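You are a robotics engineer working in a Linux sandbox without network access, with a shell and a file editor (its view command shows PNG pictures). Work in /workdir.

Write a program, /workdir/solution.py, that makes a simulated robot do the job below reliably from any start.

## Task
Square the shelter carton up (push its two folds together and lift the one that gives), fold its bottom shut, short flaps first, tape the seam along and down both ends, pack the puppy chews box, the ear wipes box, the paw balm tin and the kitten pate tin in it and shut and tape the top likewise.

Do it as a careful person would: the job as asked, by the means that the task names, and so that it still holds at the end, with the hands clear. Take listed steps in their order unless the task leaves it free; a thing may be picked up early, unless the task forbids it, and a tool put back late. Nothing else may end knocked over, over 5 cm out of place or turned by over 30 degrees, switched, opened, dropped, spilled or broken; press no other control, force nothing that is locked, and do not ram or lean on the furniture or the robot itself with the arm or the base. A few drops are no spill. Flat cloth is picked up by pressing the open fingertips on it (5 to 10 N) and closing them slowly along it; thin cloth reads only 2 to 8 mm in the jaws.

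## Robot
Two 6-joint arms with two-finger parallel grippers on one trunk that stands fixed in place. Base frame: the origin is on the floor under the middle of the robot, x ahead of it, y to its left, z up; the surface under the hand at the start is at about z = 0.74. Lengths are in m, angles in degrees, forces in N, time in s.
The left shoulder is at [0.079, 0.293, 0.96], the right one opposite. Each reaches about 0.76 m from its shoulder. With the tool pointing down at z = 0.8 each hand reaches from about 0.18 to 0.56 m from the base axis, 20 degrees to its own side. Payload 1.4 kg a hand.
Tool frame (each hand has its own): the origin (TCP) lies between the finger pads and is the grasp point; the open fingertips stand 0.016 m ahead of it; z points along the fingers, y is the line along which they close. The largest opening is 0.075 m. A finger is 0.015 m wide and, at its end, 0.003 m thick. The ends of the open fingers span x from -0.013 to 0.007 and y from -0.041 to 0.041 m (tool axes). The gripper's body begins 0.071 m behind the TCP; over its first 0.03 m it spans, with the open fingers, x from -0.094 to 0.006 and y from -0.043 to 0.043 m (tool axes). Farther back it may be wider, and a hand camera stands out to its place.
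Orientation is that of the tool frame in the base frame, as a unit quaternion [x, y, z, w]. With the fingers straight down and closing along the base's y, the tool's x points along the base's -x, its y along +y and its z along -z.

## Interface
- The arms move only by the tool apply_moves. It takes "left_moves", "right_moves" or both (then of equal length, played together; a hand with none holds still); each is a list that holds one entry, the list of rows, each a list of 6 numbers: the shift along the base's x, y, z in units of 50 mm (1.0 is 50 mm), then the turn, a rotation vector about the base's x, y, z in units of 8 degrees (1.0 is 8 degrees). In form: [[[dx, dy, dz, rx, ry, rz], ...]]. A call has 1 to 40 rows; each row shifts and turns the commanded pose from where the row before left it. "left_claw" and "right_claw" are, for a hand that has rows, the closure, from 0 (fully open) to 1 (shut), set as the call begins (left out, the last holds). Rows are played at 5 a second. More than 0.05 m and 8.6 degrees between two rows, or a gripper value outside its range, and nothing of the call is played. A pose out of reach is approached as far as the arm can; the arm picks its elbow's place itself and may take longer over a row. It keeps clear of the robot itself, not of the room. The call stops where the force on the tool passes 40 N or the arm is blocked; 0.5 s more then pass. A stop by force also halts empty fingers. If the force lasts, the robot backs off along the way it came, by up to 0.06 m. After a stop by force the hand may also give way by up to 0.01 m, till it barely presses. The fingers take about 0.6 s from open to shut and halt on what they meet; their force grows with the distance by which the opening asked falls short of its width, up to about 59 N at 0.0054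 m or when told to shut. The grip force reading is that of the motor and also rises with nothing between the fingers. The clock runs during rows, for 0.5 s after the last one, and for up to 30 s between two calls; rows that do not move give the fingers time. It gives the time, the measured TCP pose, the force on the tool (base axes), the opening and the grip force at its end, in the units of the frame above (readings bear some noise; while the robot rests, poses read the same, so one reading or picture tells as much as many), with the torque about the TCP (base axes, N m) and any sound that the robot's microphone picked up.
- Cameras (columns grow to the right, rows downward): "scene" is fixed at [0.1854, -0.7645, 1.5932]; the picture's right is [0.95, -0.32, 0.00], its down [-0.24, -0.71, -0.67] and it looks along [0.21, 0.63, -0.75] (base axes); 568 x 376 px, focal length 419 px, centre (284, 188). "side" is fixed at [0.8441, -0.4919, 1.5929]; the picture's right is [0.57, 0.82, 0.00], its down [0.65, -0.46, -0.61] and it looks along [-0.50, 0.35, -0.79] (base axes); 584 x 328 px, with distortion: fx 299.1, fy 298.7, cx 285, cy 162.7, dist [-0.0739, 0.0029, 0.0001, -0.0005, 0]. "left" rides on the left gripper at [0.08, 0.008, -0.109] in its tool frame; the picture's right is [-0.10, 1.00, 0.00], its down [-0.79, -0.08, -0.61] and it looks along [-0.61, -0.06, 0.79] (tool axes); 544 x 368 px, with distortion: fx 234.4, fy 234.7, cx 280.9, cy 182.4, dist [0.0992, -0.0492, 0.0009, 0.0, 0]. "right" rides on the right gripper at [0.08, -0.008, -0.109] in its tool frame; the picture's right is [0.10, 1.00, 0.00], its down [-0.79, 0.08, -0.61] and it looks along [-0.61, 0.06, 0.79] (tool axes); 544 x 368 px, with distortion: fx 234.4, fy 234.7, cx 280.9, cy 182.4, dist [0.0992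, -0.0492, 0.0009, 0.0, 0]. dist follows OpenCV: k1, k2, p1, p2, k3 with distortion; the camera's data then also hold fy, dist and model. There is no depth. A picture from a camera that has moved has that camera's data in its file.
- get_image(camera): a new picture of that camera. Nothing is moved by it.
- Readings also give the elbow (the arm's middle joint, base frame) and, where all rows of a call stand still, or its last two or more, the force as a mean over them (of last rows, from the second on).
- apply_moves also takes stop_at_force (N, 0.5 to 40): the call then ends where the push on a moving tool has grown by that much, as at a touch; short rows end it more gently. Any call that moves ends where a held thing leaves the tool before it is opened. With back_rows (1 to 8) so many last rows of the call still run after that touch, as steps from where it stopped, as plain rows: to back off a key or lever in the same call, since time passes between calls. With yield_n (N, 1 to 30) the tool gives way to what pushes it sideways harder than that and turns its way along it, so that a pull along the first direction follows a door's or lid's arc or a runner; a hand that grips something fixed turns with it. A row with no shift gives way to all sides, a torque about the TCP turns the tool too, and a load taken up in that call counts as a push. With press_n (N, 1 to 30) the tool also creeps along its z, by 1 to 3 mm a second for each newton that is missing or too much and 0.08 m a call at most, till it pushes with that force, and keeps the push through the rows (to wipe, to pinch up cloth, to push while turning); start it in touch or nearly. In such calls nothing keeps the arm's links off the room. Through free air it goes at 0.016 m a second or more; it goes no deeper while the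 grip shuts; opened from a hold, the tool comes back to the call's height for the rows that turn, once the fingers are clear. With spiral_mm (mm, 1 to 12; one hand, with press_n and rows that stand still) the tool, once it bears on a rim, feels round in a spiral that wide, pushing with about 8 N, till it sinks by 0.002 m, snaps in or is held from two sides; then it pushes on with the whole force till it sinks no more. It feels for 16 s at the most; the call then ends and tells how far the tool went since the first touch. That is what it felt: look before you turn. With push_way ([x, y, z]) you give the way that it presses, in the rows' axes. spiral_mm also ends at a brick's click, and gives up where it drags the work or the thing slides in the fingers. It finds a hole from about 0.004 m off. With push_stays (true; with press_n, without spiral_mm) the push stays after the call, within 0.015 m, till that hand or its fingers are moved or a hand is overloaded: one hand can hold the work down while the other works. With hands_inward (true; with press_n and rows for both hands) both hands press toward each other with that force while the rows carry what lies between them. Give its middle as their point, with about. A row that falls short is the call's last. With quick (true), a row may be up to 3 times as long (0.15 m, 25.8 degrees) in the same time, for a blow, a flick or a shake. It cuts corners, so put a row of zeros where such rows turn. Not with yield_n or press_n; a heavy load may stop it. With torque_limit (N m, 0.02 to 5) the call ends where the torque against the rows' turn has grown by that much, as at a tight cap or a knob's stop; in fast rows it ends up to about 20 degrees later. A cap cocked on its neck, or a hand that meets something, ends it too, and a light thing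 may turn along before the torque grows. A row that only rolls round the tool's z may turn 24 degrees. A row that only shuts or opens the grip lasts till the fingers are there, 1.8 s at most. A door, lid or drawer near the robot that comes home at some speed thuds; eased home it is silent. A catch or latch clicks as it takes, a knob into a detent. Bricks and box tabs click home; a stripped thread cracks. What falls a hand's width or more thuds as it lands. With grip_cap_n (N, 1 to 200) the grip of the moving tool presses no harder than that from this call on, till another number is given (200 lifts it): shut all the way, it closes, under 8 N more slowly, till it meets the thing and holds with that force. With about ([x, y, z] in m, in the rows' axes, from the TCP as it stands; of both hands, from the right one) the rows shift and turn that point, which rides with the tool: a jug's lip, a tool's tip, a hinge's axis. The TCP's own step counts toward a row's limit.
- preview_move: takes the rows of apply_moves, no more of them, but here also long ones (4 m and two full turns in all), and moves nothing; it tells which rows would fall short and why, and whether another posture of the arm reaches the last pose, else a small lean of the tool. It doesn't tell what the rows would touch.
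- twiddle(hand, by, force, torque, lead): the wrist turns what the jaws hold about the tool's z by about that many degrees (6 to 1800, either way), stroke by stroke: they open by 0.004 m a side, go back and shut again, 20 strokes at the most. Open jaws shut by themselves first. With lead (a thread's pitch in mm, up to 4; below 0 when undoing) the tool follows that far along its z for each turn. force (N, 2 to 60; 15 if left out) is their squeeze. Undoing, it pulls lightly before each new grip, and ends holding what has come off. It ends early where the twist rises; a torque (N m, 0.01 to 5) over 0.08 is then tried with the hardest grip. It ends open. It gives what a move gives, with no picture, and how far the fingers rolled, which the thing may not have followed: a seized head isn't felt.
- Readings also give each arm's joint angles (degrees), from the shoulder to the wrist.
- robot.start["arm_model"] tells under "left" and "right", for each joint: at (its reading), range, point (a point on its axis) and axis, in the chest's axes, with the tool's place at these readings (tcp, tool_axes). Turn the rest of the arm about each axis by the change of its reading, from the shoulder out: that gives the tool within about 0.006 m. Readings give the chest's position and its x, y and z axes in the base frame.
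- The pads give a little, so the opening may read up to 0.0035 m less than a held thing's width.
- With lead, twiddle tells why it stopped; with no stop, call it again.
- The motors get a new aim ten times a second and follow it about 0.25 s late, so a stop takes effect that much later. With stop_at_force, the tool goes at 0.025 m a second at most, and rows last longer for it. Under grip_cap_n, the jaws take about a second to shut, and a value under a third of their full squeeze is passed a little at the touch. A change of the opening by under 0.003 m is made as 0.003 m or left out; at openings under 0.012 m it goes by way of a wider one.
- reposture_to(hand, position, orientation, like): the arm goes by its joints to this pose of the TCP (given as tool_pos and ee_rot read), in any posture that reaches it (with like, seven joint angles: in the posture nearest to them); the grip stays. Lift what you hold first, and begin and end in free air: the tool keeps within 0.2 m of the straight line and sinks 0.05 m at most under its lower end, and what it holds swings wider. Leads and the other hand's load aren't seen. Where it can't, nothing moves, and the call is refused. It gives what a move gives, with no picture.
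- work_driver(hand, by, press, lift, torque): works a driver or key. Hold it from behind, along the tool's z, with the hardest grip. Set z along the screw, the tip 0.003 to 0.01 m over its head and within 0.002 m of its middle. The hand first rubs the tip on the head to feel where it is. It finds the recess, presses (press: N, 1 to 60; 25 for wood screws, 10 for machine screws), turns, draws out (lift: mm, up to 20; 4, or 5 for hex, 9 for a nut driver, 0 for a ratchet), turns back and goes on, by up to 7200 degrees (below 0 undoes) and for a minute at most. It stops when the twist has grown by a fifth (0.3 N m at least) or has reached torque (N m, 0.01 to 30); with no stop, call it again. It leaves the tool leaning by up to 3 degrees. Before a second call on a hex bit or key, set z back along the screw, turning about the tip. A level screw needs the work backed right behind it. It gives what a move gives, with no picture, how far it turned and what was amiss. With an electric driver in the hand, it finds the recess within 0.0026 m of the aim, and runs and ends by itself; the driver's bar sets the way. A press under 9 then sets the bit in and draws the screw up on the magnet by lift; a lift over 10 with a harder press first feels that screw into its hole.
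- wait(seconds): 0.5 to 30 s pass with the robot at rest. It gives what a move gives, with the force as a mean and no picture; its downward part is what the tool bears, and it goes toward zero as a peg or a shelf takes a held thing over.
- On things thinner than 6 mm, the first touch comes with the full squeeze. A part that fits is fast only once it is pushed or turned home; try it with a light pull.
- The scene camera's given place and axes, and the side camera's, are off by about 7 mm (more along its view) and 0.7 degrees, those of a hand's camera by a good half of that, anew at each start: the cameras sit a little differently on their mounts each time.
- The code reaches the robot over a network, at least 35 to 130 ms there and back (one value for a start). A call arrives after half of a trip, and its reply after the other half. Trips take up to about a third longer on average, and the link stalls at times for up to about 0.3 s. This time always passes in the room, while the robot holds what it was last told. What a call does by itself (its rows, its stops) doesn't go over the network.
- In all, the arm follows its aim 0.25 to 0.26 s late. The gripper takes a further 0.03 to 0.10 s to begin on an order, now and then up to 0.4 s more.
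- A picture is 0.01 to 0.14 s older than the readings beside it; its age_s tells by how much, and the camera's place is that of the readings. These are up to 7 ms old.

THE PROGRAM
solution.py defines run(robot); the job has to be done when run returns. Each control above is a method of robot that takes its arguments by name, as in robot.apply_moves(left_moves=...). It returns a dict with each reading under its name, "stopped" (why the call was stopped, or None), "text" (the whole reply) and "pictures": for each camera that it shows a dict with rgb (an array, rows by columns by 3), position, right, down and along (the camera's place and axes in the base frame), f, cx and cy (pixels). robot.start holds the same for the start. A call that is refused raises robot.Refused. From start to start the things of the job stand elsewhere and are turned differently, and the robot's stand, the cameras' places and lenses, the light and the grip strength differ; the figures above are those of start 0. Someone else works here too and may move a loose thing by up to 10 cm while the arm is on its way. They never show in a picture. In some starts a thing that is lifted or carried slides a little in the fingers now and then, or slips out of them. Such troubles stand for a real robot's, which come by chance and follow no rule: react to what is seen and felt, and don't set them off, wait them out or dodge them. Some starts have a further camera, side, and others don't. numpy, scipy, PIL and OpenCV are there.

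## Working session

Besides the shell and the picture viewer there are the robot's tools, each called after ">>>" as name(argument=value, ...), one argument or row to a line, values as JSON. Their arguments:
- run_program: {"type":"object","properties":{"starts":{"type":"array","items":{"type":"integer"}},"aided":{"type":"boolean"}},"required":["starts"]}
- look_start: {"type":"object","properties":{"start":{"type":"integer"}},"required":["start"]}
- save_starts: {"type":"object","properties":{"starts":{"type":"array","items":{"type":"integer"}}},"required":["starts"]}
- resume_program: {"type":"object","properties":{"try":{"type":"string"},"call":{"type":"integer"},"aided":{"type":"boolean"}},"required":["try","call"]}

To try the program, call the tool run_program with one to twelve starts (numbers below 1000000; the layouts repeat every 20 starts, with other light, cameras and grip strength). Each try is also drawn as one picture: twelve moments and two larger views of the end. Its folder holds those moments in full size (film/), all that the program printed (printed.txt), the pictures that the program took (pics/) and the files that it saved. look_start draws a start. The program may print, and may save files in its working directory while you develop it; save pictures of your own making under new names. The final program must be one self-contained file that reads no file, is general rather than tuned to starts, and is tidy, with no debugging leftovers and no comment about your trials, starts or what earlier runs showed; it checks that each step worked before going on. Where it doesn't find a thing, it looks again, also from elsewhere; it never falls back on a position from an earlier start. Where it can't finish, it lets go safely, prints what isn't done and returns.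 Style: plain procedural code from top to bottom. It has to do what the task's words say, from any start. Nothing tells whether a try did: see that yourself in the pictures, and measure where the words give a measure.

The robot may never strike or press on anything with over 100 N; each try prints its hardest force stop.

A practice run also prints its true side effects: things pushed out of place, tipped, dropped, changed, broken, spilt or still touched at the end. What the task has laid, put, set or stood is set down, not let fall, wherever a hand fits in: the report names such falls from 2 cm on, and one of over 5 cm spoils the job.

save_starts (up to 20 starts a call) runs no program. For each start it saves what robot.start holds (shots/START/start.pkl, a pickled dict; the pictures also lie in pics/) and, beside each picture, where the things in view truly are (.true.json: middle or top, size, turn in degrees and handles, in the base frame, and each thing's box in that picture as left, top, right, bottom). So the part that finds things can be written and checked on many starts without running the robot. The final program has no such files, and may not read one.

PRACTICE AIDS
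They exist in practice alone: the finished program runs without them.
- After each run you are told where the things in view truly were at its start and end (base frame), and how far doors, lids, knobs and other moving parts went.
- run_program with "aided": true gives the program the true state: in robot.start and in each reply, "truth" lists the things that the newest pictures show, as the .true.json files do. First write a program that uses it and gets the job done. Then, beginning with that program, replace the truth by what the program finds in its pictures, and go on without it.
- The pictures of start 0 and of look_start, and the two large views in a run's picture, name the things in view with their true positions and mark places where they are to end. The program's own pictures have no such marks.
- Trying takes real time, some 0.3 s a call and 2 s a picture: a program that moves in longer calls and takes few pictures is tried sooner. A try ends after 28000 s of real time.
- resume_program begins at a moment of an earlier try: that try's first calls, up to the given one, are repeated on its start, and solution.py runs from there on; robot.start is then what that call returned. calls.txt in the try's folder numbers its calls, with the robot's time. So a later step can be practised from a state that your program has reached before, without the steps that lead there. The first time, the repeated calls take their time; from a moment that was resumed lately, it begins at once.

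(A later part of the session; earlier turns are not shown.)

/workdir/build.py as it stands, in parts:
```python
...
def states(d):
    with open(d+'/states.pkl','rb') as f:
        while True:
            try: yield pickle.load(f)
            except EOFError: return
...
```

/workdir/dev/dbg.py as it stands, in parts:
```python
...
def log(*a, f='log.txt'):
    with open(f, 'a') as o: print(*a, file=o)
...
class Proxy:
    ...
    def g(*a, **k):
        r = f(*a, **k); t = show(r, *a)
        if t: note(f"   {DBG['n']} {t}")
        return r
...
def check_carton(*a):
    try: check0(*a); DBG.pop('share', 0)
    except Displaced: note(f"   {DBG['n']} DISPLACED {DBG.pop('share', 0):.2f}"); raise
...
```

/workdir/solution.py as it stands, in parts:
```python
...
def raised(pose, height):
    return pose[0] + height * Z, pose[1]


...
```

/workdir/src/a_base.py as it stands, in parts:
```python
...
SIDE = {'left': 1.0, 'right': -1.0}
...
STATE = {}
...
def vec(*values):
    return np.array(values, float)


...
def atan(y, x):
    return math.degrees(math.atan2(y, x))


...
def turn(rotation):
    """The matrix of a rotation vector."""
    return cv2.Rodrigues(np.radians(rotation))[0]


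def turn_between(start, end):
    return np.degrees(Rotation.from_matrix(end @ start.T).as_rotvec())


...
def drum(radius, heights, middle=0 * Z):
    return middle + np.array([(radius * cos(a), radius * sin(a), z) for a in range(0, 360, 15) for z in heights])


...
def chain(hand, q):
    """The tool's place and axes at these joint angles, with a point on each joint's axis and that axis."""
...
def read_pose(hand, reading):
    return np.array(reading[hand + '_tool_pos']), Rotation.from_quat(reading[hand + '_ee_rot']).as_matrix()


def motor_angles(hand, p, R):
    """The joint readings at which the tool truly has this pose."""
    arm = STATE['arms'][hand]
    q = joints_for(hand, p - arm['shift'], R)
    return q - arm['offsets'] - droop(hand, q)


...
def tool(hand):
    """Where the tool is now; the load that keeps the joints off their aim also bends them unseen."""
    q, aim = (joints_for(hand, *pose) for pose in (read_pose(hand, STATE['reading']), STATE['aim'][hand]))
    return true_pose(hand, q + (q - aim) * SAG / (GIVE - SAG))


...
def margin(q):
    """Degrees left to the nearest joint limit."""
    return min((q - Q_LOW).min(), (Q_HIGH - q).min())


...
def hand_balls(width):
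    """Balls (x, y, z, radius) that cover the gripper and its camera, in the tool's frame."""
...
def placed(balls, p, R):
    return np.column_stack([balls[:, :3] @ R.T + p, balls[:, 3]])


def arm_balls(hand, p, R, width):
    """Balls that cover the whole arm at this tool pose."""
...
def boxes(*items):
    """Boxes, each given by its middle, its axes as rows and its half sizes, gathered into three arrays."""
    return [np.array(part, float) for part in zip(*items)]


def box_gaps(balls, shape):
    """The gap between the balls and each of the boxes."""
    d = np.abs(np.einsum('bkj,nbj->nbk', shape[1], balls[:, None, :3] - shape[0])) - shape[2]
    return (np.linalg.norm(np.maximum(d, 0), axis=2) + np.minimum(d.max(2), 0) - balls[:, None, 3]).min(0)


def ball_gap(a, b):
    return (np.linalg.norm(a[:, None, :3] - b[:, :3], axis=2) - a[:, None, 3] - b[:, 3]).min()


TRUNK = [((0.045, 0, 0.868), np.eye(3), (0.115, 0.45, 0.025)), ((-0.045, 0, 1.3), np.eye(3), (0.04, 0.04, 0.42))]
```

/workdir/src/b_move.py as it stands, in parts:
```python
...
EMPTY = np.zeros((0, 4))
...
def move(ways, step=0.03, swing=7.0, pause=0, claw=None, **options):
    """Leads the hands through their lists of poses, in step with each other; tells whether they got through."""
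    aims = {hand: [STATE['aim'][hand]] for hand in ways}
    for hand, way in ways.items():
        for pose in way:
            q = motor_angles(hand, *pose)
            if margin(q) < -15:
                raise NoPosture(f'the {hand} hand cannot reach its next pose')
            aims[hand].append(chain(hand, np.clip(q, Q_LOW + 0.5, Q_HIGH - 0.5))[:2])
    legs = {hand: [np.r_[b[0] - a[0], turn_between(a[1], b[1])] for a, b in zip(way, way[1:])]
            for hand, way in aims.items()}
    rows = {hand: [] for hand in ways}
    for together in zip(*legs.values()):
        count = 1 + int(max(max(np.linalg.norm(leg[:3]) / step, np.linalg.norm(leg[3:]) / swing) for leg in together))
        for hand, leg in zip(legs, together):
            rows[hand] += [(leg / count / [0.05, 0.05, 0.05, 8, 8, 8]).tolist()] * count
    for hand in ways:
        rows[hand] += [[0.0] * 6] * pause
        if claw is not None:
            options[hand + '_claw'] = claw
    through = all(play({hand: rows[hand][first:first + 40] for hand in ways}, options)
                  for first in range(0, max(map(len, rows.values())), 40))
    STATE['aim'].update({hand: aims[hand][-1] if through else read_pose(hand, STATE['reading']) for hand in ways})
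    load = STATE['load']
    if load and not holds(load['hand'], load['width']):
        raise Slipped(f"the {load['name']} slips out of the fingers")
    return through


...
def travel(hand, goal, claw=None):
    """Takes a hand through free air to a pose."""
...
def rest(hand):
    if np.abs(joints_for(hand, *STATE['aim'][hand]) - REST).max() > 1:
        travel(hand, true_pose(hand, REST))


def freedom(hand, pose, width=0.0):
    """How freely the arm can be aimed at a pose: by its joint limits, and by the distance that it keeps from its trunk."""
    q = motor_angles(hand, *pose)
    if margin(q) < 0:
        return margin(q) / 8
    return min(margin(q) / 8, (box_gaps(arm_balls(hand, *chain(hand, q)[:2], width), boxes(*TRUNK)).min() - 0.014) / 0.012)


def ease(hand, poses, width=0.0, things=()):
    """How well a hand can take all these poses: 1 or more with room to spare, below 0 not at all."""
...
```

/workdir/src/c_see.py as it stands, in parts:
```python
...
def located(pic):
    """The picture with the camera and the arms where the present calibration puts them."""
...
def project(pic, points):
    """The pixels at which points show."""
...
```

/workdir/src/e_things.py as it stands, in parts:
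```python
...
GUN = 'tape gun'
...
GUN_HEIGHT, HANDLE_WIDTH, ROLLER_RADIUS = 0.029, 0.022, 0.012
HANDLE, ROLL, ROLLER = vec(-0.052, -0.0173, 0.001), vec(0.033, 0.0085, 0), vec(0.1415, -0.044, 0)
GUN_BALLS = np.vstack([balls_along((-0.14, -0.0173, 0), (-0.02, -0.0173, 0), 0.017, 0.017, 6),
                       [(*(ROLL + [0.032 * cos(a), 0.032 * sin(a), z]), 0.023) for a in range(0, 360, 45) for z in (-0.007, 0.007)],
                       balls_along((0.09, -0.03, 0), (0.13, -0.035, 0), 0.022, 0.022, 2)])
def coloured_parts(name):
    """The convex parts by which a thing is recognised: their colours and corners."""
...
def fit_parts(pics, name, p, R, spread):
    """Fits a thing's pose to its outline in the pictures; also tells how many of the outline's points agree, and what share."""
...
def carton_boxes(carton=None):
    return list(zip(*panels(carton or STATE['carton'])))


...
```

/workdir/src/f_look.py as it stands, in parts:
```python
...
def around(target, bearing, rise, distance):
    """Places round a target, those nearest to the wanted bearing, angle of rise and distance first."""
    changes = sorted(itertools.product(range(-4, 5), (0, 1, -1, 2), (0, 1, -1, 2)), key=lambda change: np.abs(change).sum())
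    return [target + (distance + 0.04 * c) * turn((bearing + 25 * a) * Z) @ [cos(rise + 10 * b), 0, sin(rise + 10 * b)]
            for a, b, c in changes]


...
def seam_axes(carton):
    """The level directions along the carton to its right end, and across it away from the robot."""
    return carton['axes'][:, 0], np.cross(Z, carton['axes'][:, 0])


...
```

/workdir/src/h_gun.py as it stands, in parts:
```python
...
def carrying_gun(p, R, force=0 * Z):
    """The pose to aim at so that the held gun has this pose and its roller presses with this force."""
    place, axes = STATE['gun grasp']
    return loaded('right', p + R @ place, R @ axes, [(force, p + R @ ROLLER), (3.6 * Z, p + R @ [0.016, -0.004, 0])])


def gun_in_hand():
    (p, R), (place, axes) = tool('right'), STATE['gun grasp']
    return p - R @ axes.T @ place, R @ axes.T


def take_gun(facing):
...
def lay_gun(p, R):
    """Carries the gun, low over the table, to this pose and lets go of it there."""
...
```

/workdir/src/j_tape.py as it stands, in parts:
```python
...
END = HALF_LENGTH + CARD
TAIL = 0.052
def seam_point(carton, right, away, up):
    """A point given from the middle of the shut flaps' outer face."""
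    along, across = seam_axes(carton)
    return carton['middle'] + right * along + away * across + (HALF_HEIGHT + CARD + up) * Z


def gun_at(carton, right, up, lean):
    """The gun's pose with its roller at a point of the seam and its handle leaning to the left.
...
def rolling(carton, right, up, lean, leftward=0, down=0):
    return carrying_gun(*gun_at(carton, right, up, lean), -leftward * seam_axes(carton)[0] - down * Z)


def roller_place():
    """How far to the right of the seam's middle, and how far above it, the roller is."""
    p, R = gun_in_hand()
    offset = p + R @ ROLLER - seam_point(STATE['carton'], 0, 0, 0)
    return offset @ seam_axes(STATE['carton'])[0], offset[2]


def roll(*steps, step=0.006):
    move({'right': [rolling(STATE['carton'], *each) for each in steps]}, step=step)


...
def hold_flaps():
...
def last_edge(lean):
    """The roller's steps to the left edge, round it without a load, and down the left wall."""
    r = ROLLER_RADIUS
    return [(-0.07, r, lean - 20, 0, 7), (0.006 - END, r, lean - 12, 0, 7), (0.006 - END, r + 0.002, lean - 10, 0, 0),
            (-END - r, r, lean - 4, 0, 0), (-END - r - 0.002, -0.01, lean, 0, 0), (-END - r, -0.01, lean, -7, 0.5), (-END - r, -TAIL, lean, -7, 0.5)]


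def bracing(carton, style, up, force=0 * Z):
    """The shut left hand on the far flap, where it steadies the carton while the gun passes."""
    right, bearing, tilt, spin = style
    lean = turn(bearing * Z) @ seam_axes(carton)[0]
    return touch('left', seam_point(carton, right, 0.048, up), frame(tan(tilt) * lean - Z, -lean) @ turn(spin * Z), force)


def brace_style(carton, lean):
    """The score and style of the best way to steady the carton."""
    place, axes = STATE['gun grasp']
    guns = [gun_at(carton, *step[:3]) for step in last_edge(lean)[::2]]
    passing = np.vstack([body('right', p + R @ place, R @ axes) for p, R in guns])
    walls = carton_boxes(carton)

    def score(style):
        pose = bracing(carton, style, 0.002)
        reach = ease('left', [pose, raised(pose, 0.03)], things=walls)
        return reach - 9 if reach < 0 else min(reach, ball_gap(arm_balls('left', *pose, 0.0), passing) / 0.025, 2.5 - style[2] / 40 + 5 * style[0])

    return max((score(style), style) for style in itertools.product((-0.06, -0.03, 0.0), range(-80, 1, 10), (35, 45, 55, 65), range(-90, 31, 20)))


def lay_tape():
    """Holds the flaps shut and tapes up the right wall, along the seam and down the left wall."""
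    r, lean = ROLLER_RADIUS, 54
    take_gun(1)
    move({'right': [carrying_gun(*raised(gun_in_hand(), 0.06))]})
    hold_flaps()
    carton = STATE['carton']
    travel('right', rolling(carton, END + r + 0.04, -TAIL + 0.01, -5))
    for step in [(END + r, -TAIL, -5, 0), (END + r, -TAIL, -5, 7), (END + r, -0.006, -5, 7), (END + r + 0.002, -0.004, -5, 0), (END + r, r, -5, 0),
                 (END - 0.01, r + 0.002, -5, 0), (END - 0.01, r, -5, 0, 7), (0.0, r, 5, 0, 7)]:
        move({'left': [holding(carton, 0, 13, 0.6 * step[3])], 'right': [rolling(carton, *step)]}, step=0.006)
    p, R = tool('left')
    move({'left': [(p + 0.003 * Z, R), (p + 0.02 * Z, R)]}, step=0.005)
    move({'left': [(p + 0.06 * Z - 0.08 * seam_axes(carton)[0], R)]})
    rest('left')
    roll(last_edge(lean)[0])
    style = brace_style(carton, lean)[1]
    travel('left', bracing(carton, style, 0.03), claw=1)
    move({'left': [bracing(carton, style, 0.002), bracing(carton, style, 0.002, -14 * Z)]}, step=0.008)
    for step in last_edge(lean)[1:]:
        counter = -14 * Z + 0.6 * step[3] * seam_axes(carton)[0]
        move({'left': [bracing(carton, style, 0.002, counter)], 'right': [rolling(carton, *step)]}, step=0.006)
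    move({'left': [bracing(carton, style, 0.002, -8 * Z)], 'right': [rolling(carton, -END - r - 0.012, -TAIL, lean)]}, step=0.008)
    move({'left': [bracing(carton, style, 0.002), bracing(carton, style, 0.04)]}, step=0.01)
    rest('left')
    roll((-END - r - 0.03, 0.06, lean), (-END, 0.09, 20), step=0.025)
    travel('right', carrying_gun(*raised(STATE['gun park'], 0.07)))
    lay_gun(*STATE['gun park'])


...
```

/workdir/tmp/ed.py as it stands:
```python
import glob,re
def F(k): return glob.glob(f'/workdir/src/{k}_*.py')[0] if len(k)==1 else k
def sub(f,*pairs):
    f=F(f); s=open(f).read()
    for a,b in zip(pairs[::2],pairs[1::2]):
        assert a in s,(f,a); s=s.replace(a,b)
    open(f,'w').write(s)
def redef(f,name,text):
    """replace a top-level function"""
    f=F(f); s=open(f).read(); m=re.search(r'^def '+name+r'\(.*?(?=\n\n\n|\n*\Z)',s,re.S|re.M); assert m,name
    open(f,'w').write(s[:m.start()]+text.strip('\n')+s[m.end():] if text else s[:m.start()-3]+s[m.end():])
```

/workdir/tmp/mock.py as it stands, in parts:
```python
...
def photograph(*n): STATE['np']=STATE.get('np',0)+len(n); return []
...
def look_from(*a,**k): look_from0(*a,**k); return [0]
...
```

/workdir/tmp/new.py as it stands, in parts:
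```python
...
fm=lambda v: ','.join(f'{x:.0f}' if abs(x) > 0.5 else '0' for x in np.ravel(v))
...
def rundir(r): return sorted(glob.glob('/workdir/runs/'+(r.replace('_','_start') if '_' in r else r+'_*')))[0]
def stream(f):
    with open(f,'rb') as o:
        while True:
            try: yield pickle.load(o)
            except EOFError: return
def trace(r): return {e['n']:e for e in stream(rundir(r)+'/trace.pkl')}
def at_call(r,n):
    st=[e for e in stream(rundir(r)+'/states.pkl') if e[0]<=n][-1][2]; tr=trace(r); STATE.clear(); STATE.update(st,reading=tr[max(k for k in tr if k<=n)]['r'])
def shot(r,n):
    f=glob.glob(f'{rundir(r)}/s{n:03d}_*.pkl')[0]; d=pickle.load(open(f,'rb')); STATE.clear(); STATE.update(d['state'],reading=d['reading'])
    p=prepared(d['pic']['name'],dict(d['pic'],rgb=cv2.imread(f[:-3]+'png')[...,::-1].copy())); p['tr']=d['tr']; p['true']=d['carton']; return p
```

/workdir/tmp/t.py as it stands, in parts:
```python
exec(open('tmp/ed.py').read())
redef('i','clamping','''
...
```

```bash
cd /workdir; d=$(ls -d runs/* | tail -1); cat $d/sum.txt | cut -c1-300; cat > tmp/t1.py <<'E'
exec(open('tmp/new.py').read())
r=sys.argv[1]; out=[]
for n in (143,145):
    p=shot(r,n); g,R=gun_in_hand(); k=1 if n==143 else 2; im=cv2.resize(p['rgb'][...,::-1],None,fx=k,fy=k)
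    for c,P in coloured_parts(GUN)+[(0,drum(.012,(-.025,.025),ROLLER))]:
        for q in project(p,P@R.T+g)*k: cv2.circle(im,tuple(q.round().astype(int)),1,(0,255,0),-1)
    if k==2: x,y=(project(p,g[None])[0]*2).astype(int); y=min(y,752-184); im=im[y-184:y+184,x-170:x+170]
    out.append(im)
cv2.imwrite('tmp/o.png',np.hstack(out))
E
python3 tmp/t1.py $(basename $d | cut -c1-3)
```

```text
{'name': 'red tape gun', 'centre': [0.559, -0.336, 1.021], 'size': [0.307, 0.125, 0.058], 'yaw': 97.0, 'tilt': 93, 'foot_top_z': [0.861, 1.181], 'handles': [[0.55, -0.332, 1.115]]}
END @146 t303
```

View /workdir/tmp/o.png

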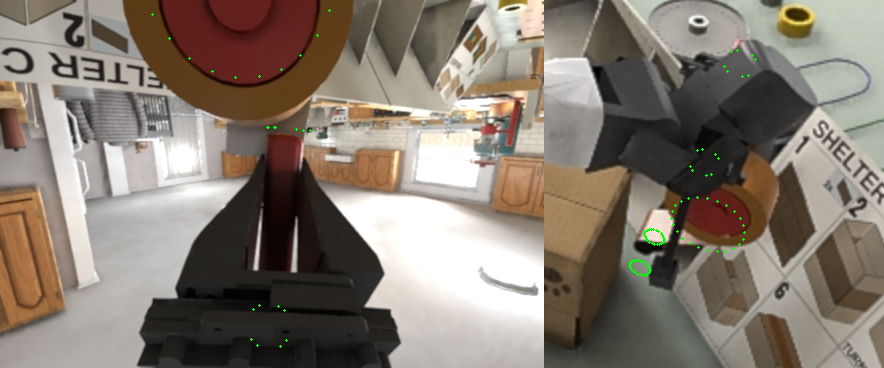

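```bash
cd /workdir; sed -i 's/(143,145)/(144,146)/; s/n==143/n==144/; s/\[(0,drum/[(0,drum(.054,(-.024,.024),ROLL)),(0,drum/; s/y=min(y,752-184)/y=min(y,656-184)/' tmp/t1.py; python3 tmp/t1.py 066; python3 - <<'E'
exec(open('tmp/new.py').read())
for r in ('062_0','062_2','062_3','062_5','062_33'):
    T=trace(r); S={e[0]:e[2] for e in stream(rundir(r)+'/states.pkl')}; L={int(l.split()[0]):l.split()[1] for l in open(rundir(r)+'/log.txt') if l[0].isdigit()}; o=''
    for n in L:
        if L[n]=='lay_tape' and L.get(n-2)=='hold_flaps' and L.get(n-1)=='travel':
            o+=f'\n{r} {n}:'
            for k in (n+1,n+2,n+6,n+7,n+11,n+19):
                STATE.clear(); STATE.update(S[k],reading=T[k]['r']); p,R=gun_in_hand(); u,v=seam_axes(STATE['carton']); t=[t for t in T[k]['r']['truth'] if 'gun' in t['name']]
                if not t: continue
                c,h=np.array(t[0]['centre']),np.array(t[0]['handles'][0]); e=R.T@(c-p); a=((R.T@(h-c))[2]-.001)/.09; ez=e[2]-a*.1415
                o+=f" [{(p+R@(ROLLER+[0,0,ez])-STATE['carton']['middle'])@v*1000:.0f} e{e[2]*1000:.0f} a{np.degrees(a):.0f} {(T[k]['r'].get('heard') or '').count('rip')}]"
    print(o.strip())
E
```

```text
062_0 153: [-0 e4 a-0 1] [0 e4 a0 1] [-5 e3 a0 1] [-4 e5 a-0 3] [-5 e6 a0 4] [-4 e5 a1 1]
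062_0 370: [-4 e5 a0 2] [-4 e5 a1 2] [-2 e5 a0 1] [-0 e7 a-0 3] [-2 e7 a0 4] [-4 e8 a-0 2]
062_0 418: [-16 e11 a-3 0] [-18 e11 a-2 0] [-28 e11 a-2 0] [-8 e13 a-3 2] [-12 e13 a-2 4] [-17 e13 a-2 0]
062_2 154: [-0 e3 a1 1] [-1 e3 a1 1] [-3 e3 a1 1] [-1 e5 a0 3] [-3 e4 a1 4] [-1 e3 a1 1]
062_3 152: [2 e-1 a-0 1] [-0 e-1 a-1 1] [-4 e-3 a-1 0] [-2 e-2 a-0 3] [3 e-3 a-0 3] [-33 e-4 a-0 0]
062_3 205: [7 e-9 a2 1] [11 e-10 a2 2] [3 e-11 a2 0] [3 e-11 a2 3] [7 e-12 a2 4] [21 e-10 a1 0]
062_3 252: [14 e-6 a1 1] [12 e-6 a1 1] [17 e-8 a1 1] [17 e-8 a1 2] [17 e-9 a1 2] [25 e-9 a1 0]
062_5 143: [22 e-18 a4 0] [18 e-17 a3 0] [11 e-17 a3 1] [12 e-17 a3 3] [19 e-19 a3 0] [13 e-18 a1 1]
062_5 190: [-2 e-0 a1 1] [-3 e0 a2 1] [-6 e0 a1 1] [-5 e1 a0 3] [-1 e-0 a0 3] [4 e-2 a1 1]
062_33 141: [14 e-3 a4 1] [12 e-3 a4 1] [8 e-4 a4 1] [10 e-4 a4 3] [14 e-4 a4 1] [16 e-4 a4 1]
```

View /workdir/tmp/o.png

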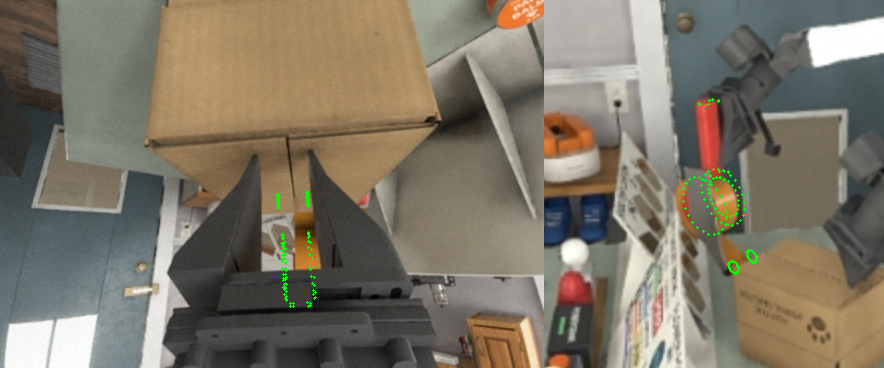

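```bash
cd /workdir; cat > tmp/t1.py <<'E'
exec(open('tmp/new.py').read())
T=trace('062_3'); print([f'{v}' for k,v in T[168]['r'].items() if 'reach' in k])
nh=len(hand_balls(0.0))
for r,n in (('062_3',167),('062_3',220),('062_0',168),('062_0',385),('062_5',205),('062_33',156),('062_2',169)):
    at_call(r,n); c=STATE['carton']; sc,style=brace_style(c,54); mp=lambda h,p: chain(h,motor_angles(h,*p))[:2]
    def gaps(style):
        L=arm_balls('left',*mp('left',bracing(c,style,.002,-14*Z)),0.); return np.array([[ball_gap(l,arm_balls('right',*mp('right',rolling(c,*s)),.02)) for l in (L[:nh],L[nh:nh+5],L[nh+5:])] for s in last_edge(54)])
    print(r,n,'%.1f'%sc,style,[fm(g*1000) for g in gaps(style).T])
at_call('062_3',167); c=STATE['carton']; o=[]
for style in itertools.product((-.09,-0.06, -0.03, 0.0), range(-100, 1, 10), (35, 45, 55, 65), range(-110, 51, 20)):
    pose=bracing(c,style,.002); e=ease('left',[pose,raised(pose,.03)],things=carton_boxes(c))
    if e>.8: g=gaps(style).min(0); o.append((round(min(g[1:].min(),g[0]+.02)*1000),style,fm(g*1000),round(e,1)))
print(sorted(o)[::-1][:5])
E
python3 tmp/t1.py | sed 's/np.float64//g'
```

```text
['row 7 (row 7: the arm would meet the other arm; short by 0.005 m and 1.0 degrees)']
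062_3 167 1.1 (-0.06, -40, 45, -50) ['110,114,122,116,100,103,84', '120,65,63,47,50,62,76', '80,68,66,61,73,80,106']
062_3 220 1.1 (-0.06, -40, 45, -50) ['110,114,122,116,100,103,84', '120,65,63,47,50,62,76', '80,68,66,61,73,80,106']
062_0 168 1.1 (-0.06, -50, 45, -50) ['122,135,141,139,127,128,112', '118,68,67,51,50,62,69', '84,70,67,64,70,77,100']
062_0 385 1.1 (0.0, -40, 55, -30) ['132,161,162,182,167,162,128', '101,61,58,50,56,65,54', '74,68,65,71,91,98,106']
062_5 205 1.1 (-0.06, -50, 45, -50) ['126,140,146,144,131,131,114', '121,68,67,49,49,63,70', '80,68,66,63,70,77,99']
062_33 156 1.1 (-0.06, -50, 45, -70) ['108,97,104,103,93,91,79', '123,73,72,54,51,65,72', '93,73,71,70,74,80,101']
062_2 169 1.1 (0.0, -40, 55, -30) ['129,157,157,171,157,154,131', '112,61,59,48,47,63,75', '73,65,64,65,78,84,108']
[(84, (-0.09, -40, 65, -50), '110,84,85', (3.8)), (83, (-0.09, -40, 65, -70), '82,83,90', (3.7)), (80, (-0.09, -30, 65, -70), '63,91,80', (4.0)), (80, (-0.09, -50, 65, -10), '93,80,82', (3.6)), (79, (-0.09, -40, 65, -30), '103,87,79', (4.0))]
```

```bash
cd /workdir; cat > tmp/e1.py <<'E'
exec(open('tmp/ed.py').read())
redef('j','roller_place','''def roller_error(right, up):
    """By how much the roller is to the right of a point of the seam, beyond it and above it."""
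    p, R = gun_in_hand()
    return np.array([*seam_axes(STATE['carton']), Z]) @ (p + R @ ROLLER - seam_point(STATE['carton'], right, 0, up))
''')
redef('j','roll','''def roll(steps, steadying=None):
    """Takes the roller through steps, making up what the soft arm leaves over in the directions in which the roller is free.

    Where the roller first presses on a face, it feels where that face is. The left hand may push against it meanwhile."""
    carton, felt, trim = STATE['carton'], STATE['felt'], STATE['trim']
    for right, up, lean, leftward, down in steps:
        pressed = np.array([leftward != 0, False, down > 1])
        for _ in range(3):
            aimed = dict(carton, middle=carton['middle'] + (felt + trim) @ [*seam_axes(carton), Z])
            ways = {'right': [rolling(aimed, right, up, lean, leftward, down)]}
            move(ways | {'left': [steadying(0.6 * leftward)]} if steadying else ways, step=0.006)
            error = roller_error(right, up) - felt
            if np.abs(error[~pressed]).max() < 0.0045:
                break
            trim[~pressed] = np.clip(trim - 0.8 * np.clip(error, -0.012, 0.012), -0.02, 0.02)[~pressed]
        first = pressed & (felt == 0)
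        felt[first] = np.clip(error - 0.0025 * X, -0.008, 0.008)[first]


def gauge_gun():
    """Measures with the left camera how the gun sits in the fingers."""
    p, R = gun_in_hand()
    target = p + R @ HANDLE
    for aside in (0, -30, 30):
        pics = look_from('left', target, around(target, atan(-R[1, 1], -R[0, 1]) + aside, 20, 0.27), claw=0) + photograph('right', 'scene')
        pics = [located(dict(pic, held={hand: EMPTY for hand in SIDE})) for pic in pics]
        (place, axes), _, share = fit_parts(pics[:1], GUN, p, R, vec(0.006, 0.001, 0.01, 0.1, 3, 0.1))
        return
''')
sub('j','''def bracing(carton, style, up, force=0 * Z):''','''def bracing(carton, style, up, force=0, rightward=0):''',
"@ turn(spin * Z), force)","@ turn(spin * Z),\n                 rightward * seam_axes(carton)[0] - force * Z)")
redef('j','brace_style','''def brace_style(carton, lean):
    """The score and style of the best way to steady the carton; the robot keeps a wide gap between its arms."""
    guns = np.vstack([placed(GUN_BALLS, *gun_at(carton, *step[:3])) for step in last_edge(lean)])
    arms = np.vstack([aimed_arm('right', rolling(carton, *step), HANDLE_WIDTH) for step in last_edge(lean)])
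    walls = carton_boxes(carton)

    def score(style):
        pose = bracing(carton, style, 0.002)
        reach = min(ease('left', [pose, raised(pose, 0.03)], things=walls), freedom('left', bracing(carton, style, 0.002, 14)))
        if reach < 0:
            return reach - 9
        apart = ball_gap(aimed_arm('left', bracing(carton, style, 0.002, 14)), arms)
        return min(reach, ball_gap(arm_balls('left', *pose, 0.0), guns) / 0.022, (apart - 0.048) / 0.015, 3 - style[2] / 40 + 5 * style[0])

    return max((score(style), style) for style in itertools.product((-0.06, -0.03, 0.0), range(-80, 1, 10), (45, 52, 59, 66), range(-90, 31, 20)))
''')
redef('j','lay_tape','''def lay_tape():
    """Holds the flaps shut and tapes up the right wall, along the seam and down the left wall."""
    r, lean = ROLLER_RADIUS, 54
    take_gun(1)
    move({'right': [carrying_gun(*raised(gun_in_hand(), 0.06))]})
    travel('right', rolling(STATE['carton'], END + r + 0.04, -TAIL + 0.01, -5))
    check_carton()
    gauge_gun()
    hold_flaps()
    carton = STATE['carton']
    STATE.update(felt=np.zeros(3), trim=np.zeros(3))
    roll([(END + r + 0.012, -TAIL, -5, 0, 0), (END + r, -TAIL, -5, 7, 0), (END + r, -0.006, -5, 7, 0), (END + r + 0.003, -0.004, -5, 0, 0),
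          (END + r, r, -5, 0, 0), (END - 0.01, r + 0.004, -5, 0, 0), (END - 0.01, r, -5, 0, 7), (0.05, r, 0, 0, 7), (0.0, r, 5, 0, 7)],
         functools.partial(holding, carton, 0, 13))
    p, R = tool('left')
    move({'left': [(p + 0.003 * Z, R), (p + 0.02 * Z, R)]}, step=0.005)
    move({'left': [(p + 0.06 * Z - 0.08 * seam_axes(carton)[0], R)]})
    rest('left')
    roll(last_edge(lean)[:1])
    brace = functools.partial(bracing, carton, brace_style(carton, lean)[1])
    travel('left', brace(0.03), claw=1)
    move({'left': [brace(0.002), brace(0.002, 14)]}, step=0.008)
    roll(last_edge(lean)[1:] + [(-END - r - 0.012, -TAIL, lean, 0, 0)], functools.partial(brace, 0.002, 14))
    move({'left': [brace(0.002), brace(0.04)]}, step=0.01)
    rest('left')
    move({'right': [rolling(carton, -END - r - 0.03, 0.06, lean), rolling(carton, -END, 0.09, 20)]}, step=0.025)
    travel('right', carrying_gun(*raised(STATE['gun park'], 0.07)))
    lay_gun(*STATE['gun park'])
''')
sub('b','''def freedom(hand, pose, width=0.0):''','''def aimed_arm(hand, pose, width=0.0):
    """Balls that cover the arm where the robot itself reckons it to be when it is aimed at a pose."""
    return arm_balls(hand, *chain(hand, motor_angles(hand, *pose))[:2], width)


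def freedom(hand, pose, width=0.0):''','''    q = motor_angles(hand, *pose)
    if margin(q) < 0:
        return margin(q) / 8
    return min(margin(q) / 8, (box_gaps(arm_balls(hand, *chain(hand, q)[:2], width), boxes(*TRUNK)).min() - 0.014) / 0.012)
''','''    score = margin(motor_angles(hand, *pose)) / 8
    return score if score < 0 else min(score, (box_gaps(aimed_arm(hand, pose, width), boxes(*TRUNK)).min() - 0.014) / 0.012)
''')
E
python3 tmp/e1.py; grep "^24[5-9] \|^25[01] " runs/062_start3/log.txt | cut -c1-120;  grep "^14[6-9] \|^150 " runs/062_start3/log.txt | cut -c1-120
```

```text
245 lay_tape |r 341,-648,842 F0,-1,-5
246 travel |l 356,-86,980 F0,0,0 w75
247 hold_flaps |l 349,-75,917 F0,-1,1
248 hold_flaps |l 347,-74,911 F-4,5,22 w56 | C 409,-168,866 y39 p-90 r0 s90 b90,90,90,90 t1,-1,0,0
249 hold_flaps |l 345,-74,902 F-6,7,31 w37 | C 413,-165,866 y39 p-90 r0 s90 b90,90,90,90 t-3,2,0,0
250 hold_flaps |l 345,-80,910 F-3,4,14 w30 | C 415,-167,866 y39 p-90 r-0 s90 b90,90,90,90 t-1,1,0,0
251 travel |r 548,-332,1058 F1,-1,-3
146 travel |l 360,-104,1004 F-2,2,-1 w75
147 hold_flaps |l 357,-98,946 F2,-1,4 | C 411,-166,866 y38 p-90 r-0 s90 b59,57,88,88 t1,1,0,0
148 hold_flaps |l 356,-97,933 F1,-1,8 w56 | C 411,-165,866 y38 p-90 r-0 s90 b76,75,89,89 t1,1,0,0
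149 hold_flaps |l 355,-96,919 F-1,1,10 w37 | C 410,-165,866 y38 p-90 r-0 s90 b90,90,90,90 t1,1,0,0
150 hold_flaps |l 355,-97,918 F-1,2,17 w31 | C 412,-164,866 y38 p-90 r-0 s90 b90,90,90,90 t0,2,0,0
```

```bash
cd /workdir; cat > tmp/t1.py <<'E'
exec(open('tmp/new.py').read())
for r,cuts in (('062_0',(0,999)),('062_3',(0,168,250,420,429,999)),('062_5',(0,317,999)),('062_33',(0,224,999)),('062_6',(0,104,999))):
    T=trace(r); S={e[0]:e[2] for e in stream(rundir(r)+'/states.pkl')}; L={int(l.split()[0]):l.split()[1] for l in open(rundir(r)+'/log.txt') if l[0].isdigit()}
    for a,b in zip(cuts,cuts[1:]):
        o=f'{r} {a}'
        for h in SIDE:
            E=np.array([np.r_[(read_pose(h,T[n]['r'])[0]-S[n]['aim'][h][0])*1000,10*turn_between(S[n]['aim'][h][1],read_pose(h,T[n]['r'])[1])] for n in L if a<n<b and L[n]=='travel' and n in S and h+'_moves' in T[n]['k'] and not len(S[n]['held'][h])])
            if len(E): o+=f' | {fm(E.mean(0))} sd {fm(E.std(0))}'
        print(o)
for r,n in (('062_3',168),('062_6',104),('062_3',420)):
    print([l[:230] for l in [f'{k}: {v}' for k,v in trace(r)[n]['r'].items() if 'reach' in k or k=='stopped']], len(trace(r)[n]['k']['right_moves'][0]))
E
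python3 tmp/t1.py
```

```text
062_0 0 | 0,-3,-2,-1,0,0 sd 1,2,2,2,3,2 | 0,0,-3,0,0,-1 sd 1,1,3,3,2,2
062_3 0 | 0,0,0,1,1,1 sd 1,1,1,2,3,2 | 0,0,0,0,0,1 sd 1,1,1,3,2,2
062_3 168 | -1,19,-21,25,32,13 sd 1,1,1,28,31,24 | 3,-3,8,12,0,23 sd 1,1,1,5,5,2
062_3 250 | -2,2,-3,1,3,-5 sd 1,2,3,6,5,4 | -3,-6,-3,-3,-18,0 sd 1,1,1,26,17,13
062_3 420 | 6,8,-13,30,-18,17 sd 0,0,0,3,6,4 | -18,3,-12,31,26,6 sd 0,0,1,21,28,7
062_3 429 | 7,1,-9,18,-17,9 sd 0,1,1,6,4,6 | -14,4,-10,31,-1,-8 sd 1,1,1,7,29,12
062_5 0 | 0,0,0,0,-1,0 sd 1,1,2,2,2,2 | -1,-1,1,0,0,1 sd 1,1,1,2,2,3
062_5 317 | 1,2,0,4,-1,0 sd 1,1,1,3,2,2 | 1,0,-1,1,0,-1 sd 1,1,1,2,3,2
062_33 0 | 0,0,-1,0,-1,-1 sd 1,1,1,2,2,2 | 0,-1,1,0,0,-1 sd 1,1,1,2,3,3
062_33 224 | 1,0,0,0,-2,0 sd 1,1,1,1,4,3 | 4,-2,2,4,0,-9 sd 1,1,1,4,3,2
062_6 0 | 1,1,-1,1,-1,-1 sd 1,1,1,2,2,2 | -1,-1,0,-1,0,0 sd 1,1,1,2,2,2
062_6 104 | 1,-25,22,-64,-14,27 sd 1,1,1,8,5,14 | -9,19,9,46,51,-23 sd 0,2,2,22,12,1
['stopped: None', 'right hand out of reach, approached as far as the arm can: row 7 (row 7: the arm would meet the other arm; short by 0.005 m and 1.0 degrees)'] 7
['stopped: None', "right hand out of reach, approached as far as the arm can: row 7 (row 7: the arm would meet the robot's body; short by 0.009 m and 4.0 degrees)"] 18
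['stopped: stopped in row 24 (left hand): the force on the tool passed its limit at 46 N (the readings are from after the stop); the commanded pose is now the measured one'] 33
```

```bash
cd /workdir; ls; wc -l src/*
```

```text
__pycache__
bak
build.py
dev
mk.sh
mkr.sh
pics
runs
shots
solution.py
src
start0
tmp
  269 src/a_base.py
  149 src/b_move.py
  227 src/c_see.py
  152 src/d_survey.py
  120 src/e_things.py
  187 src/f_look.py
  163 src/g_goods.py
   79 src/h_gun.py
  357 src/i_carton.py
  166 src/j_tape.py
   76 src/k_run.py
 1945 total
```

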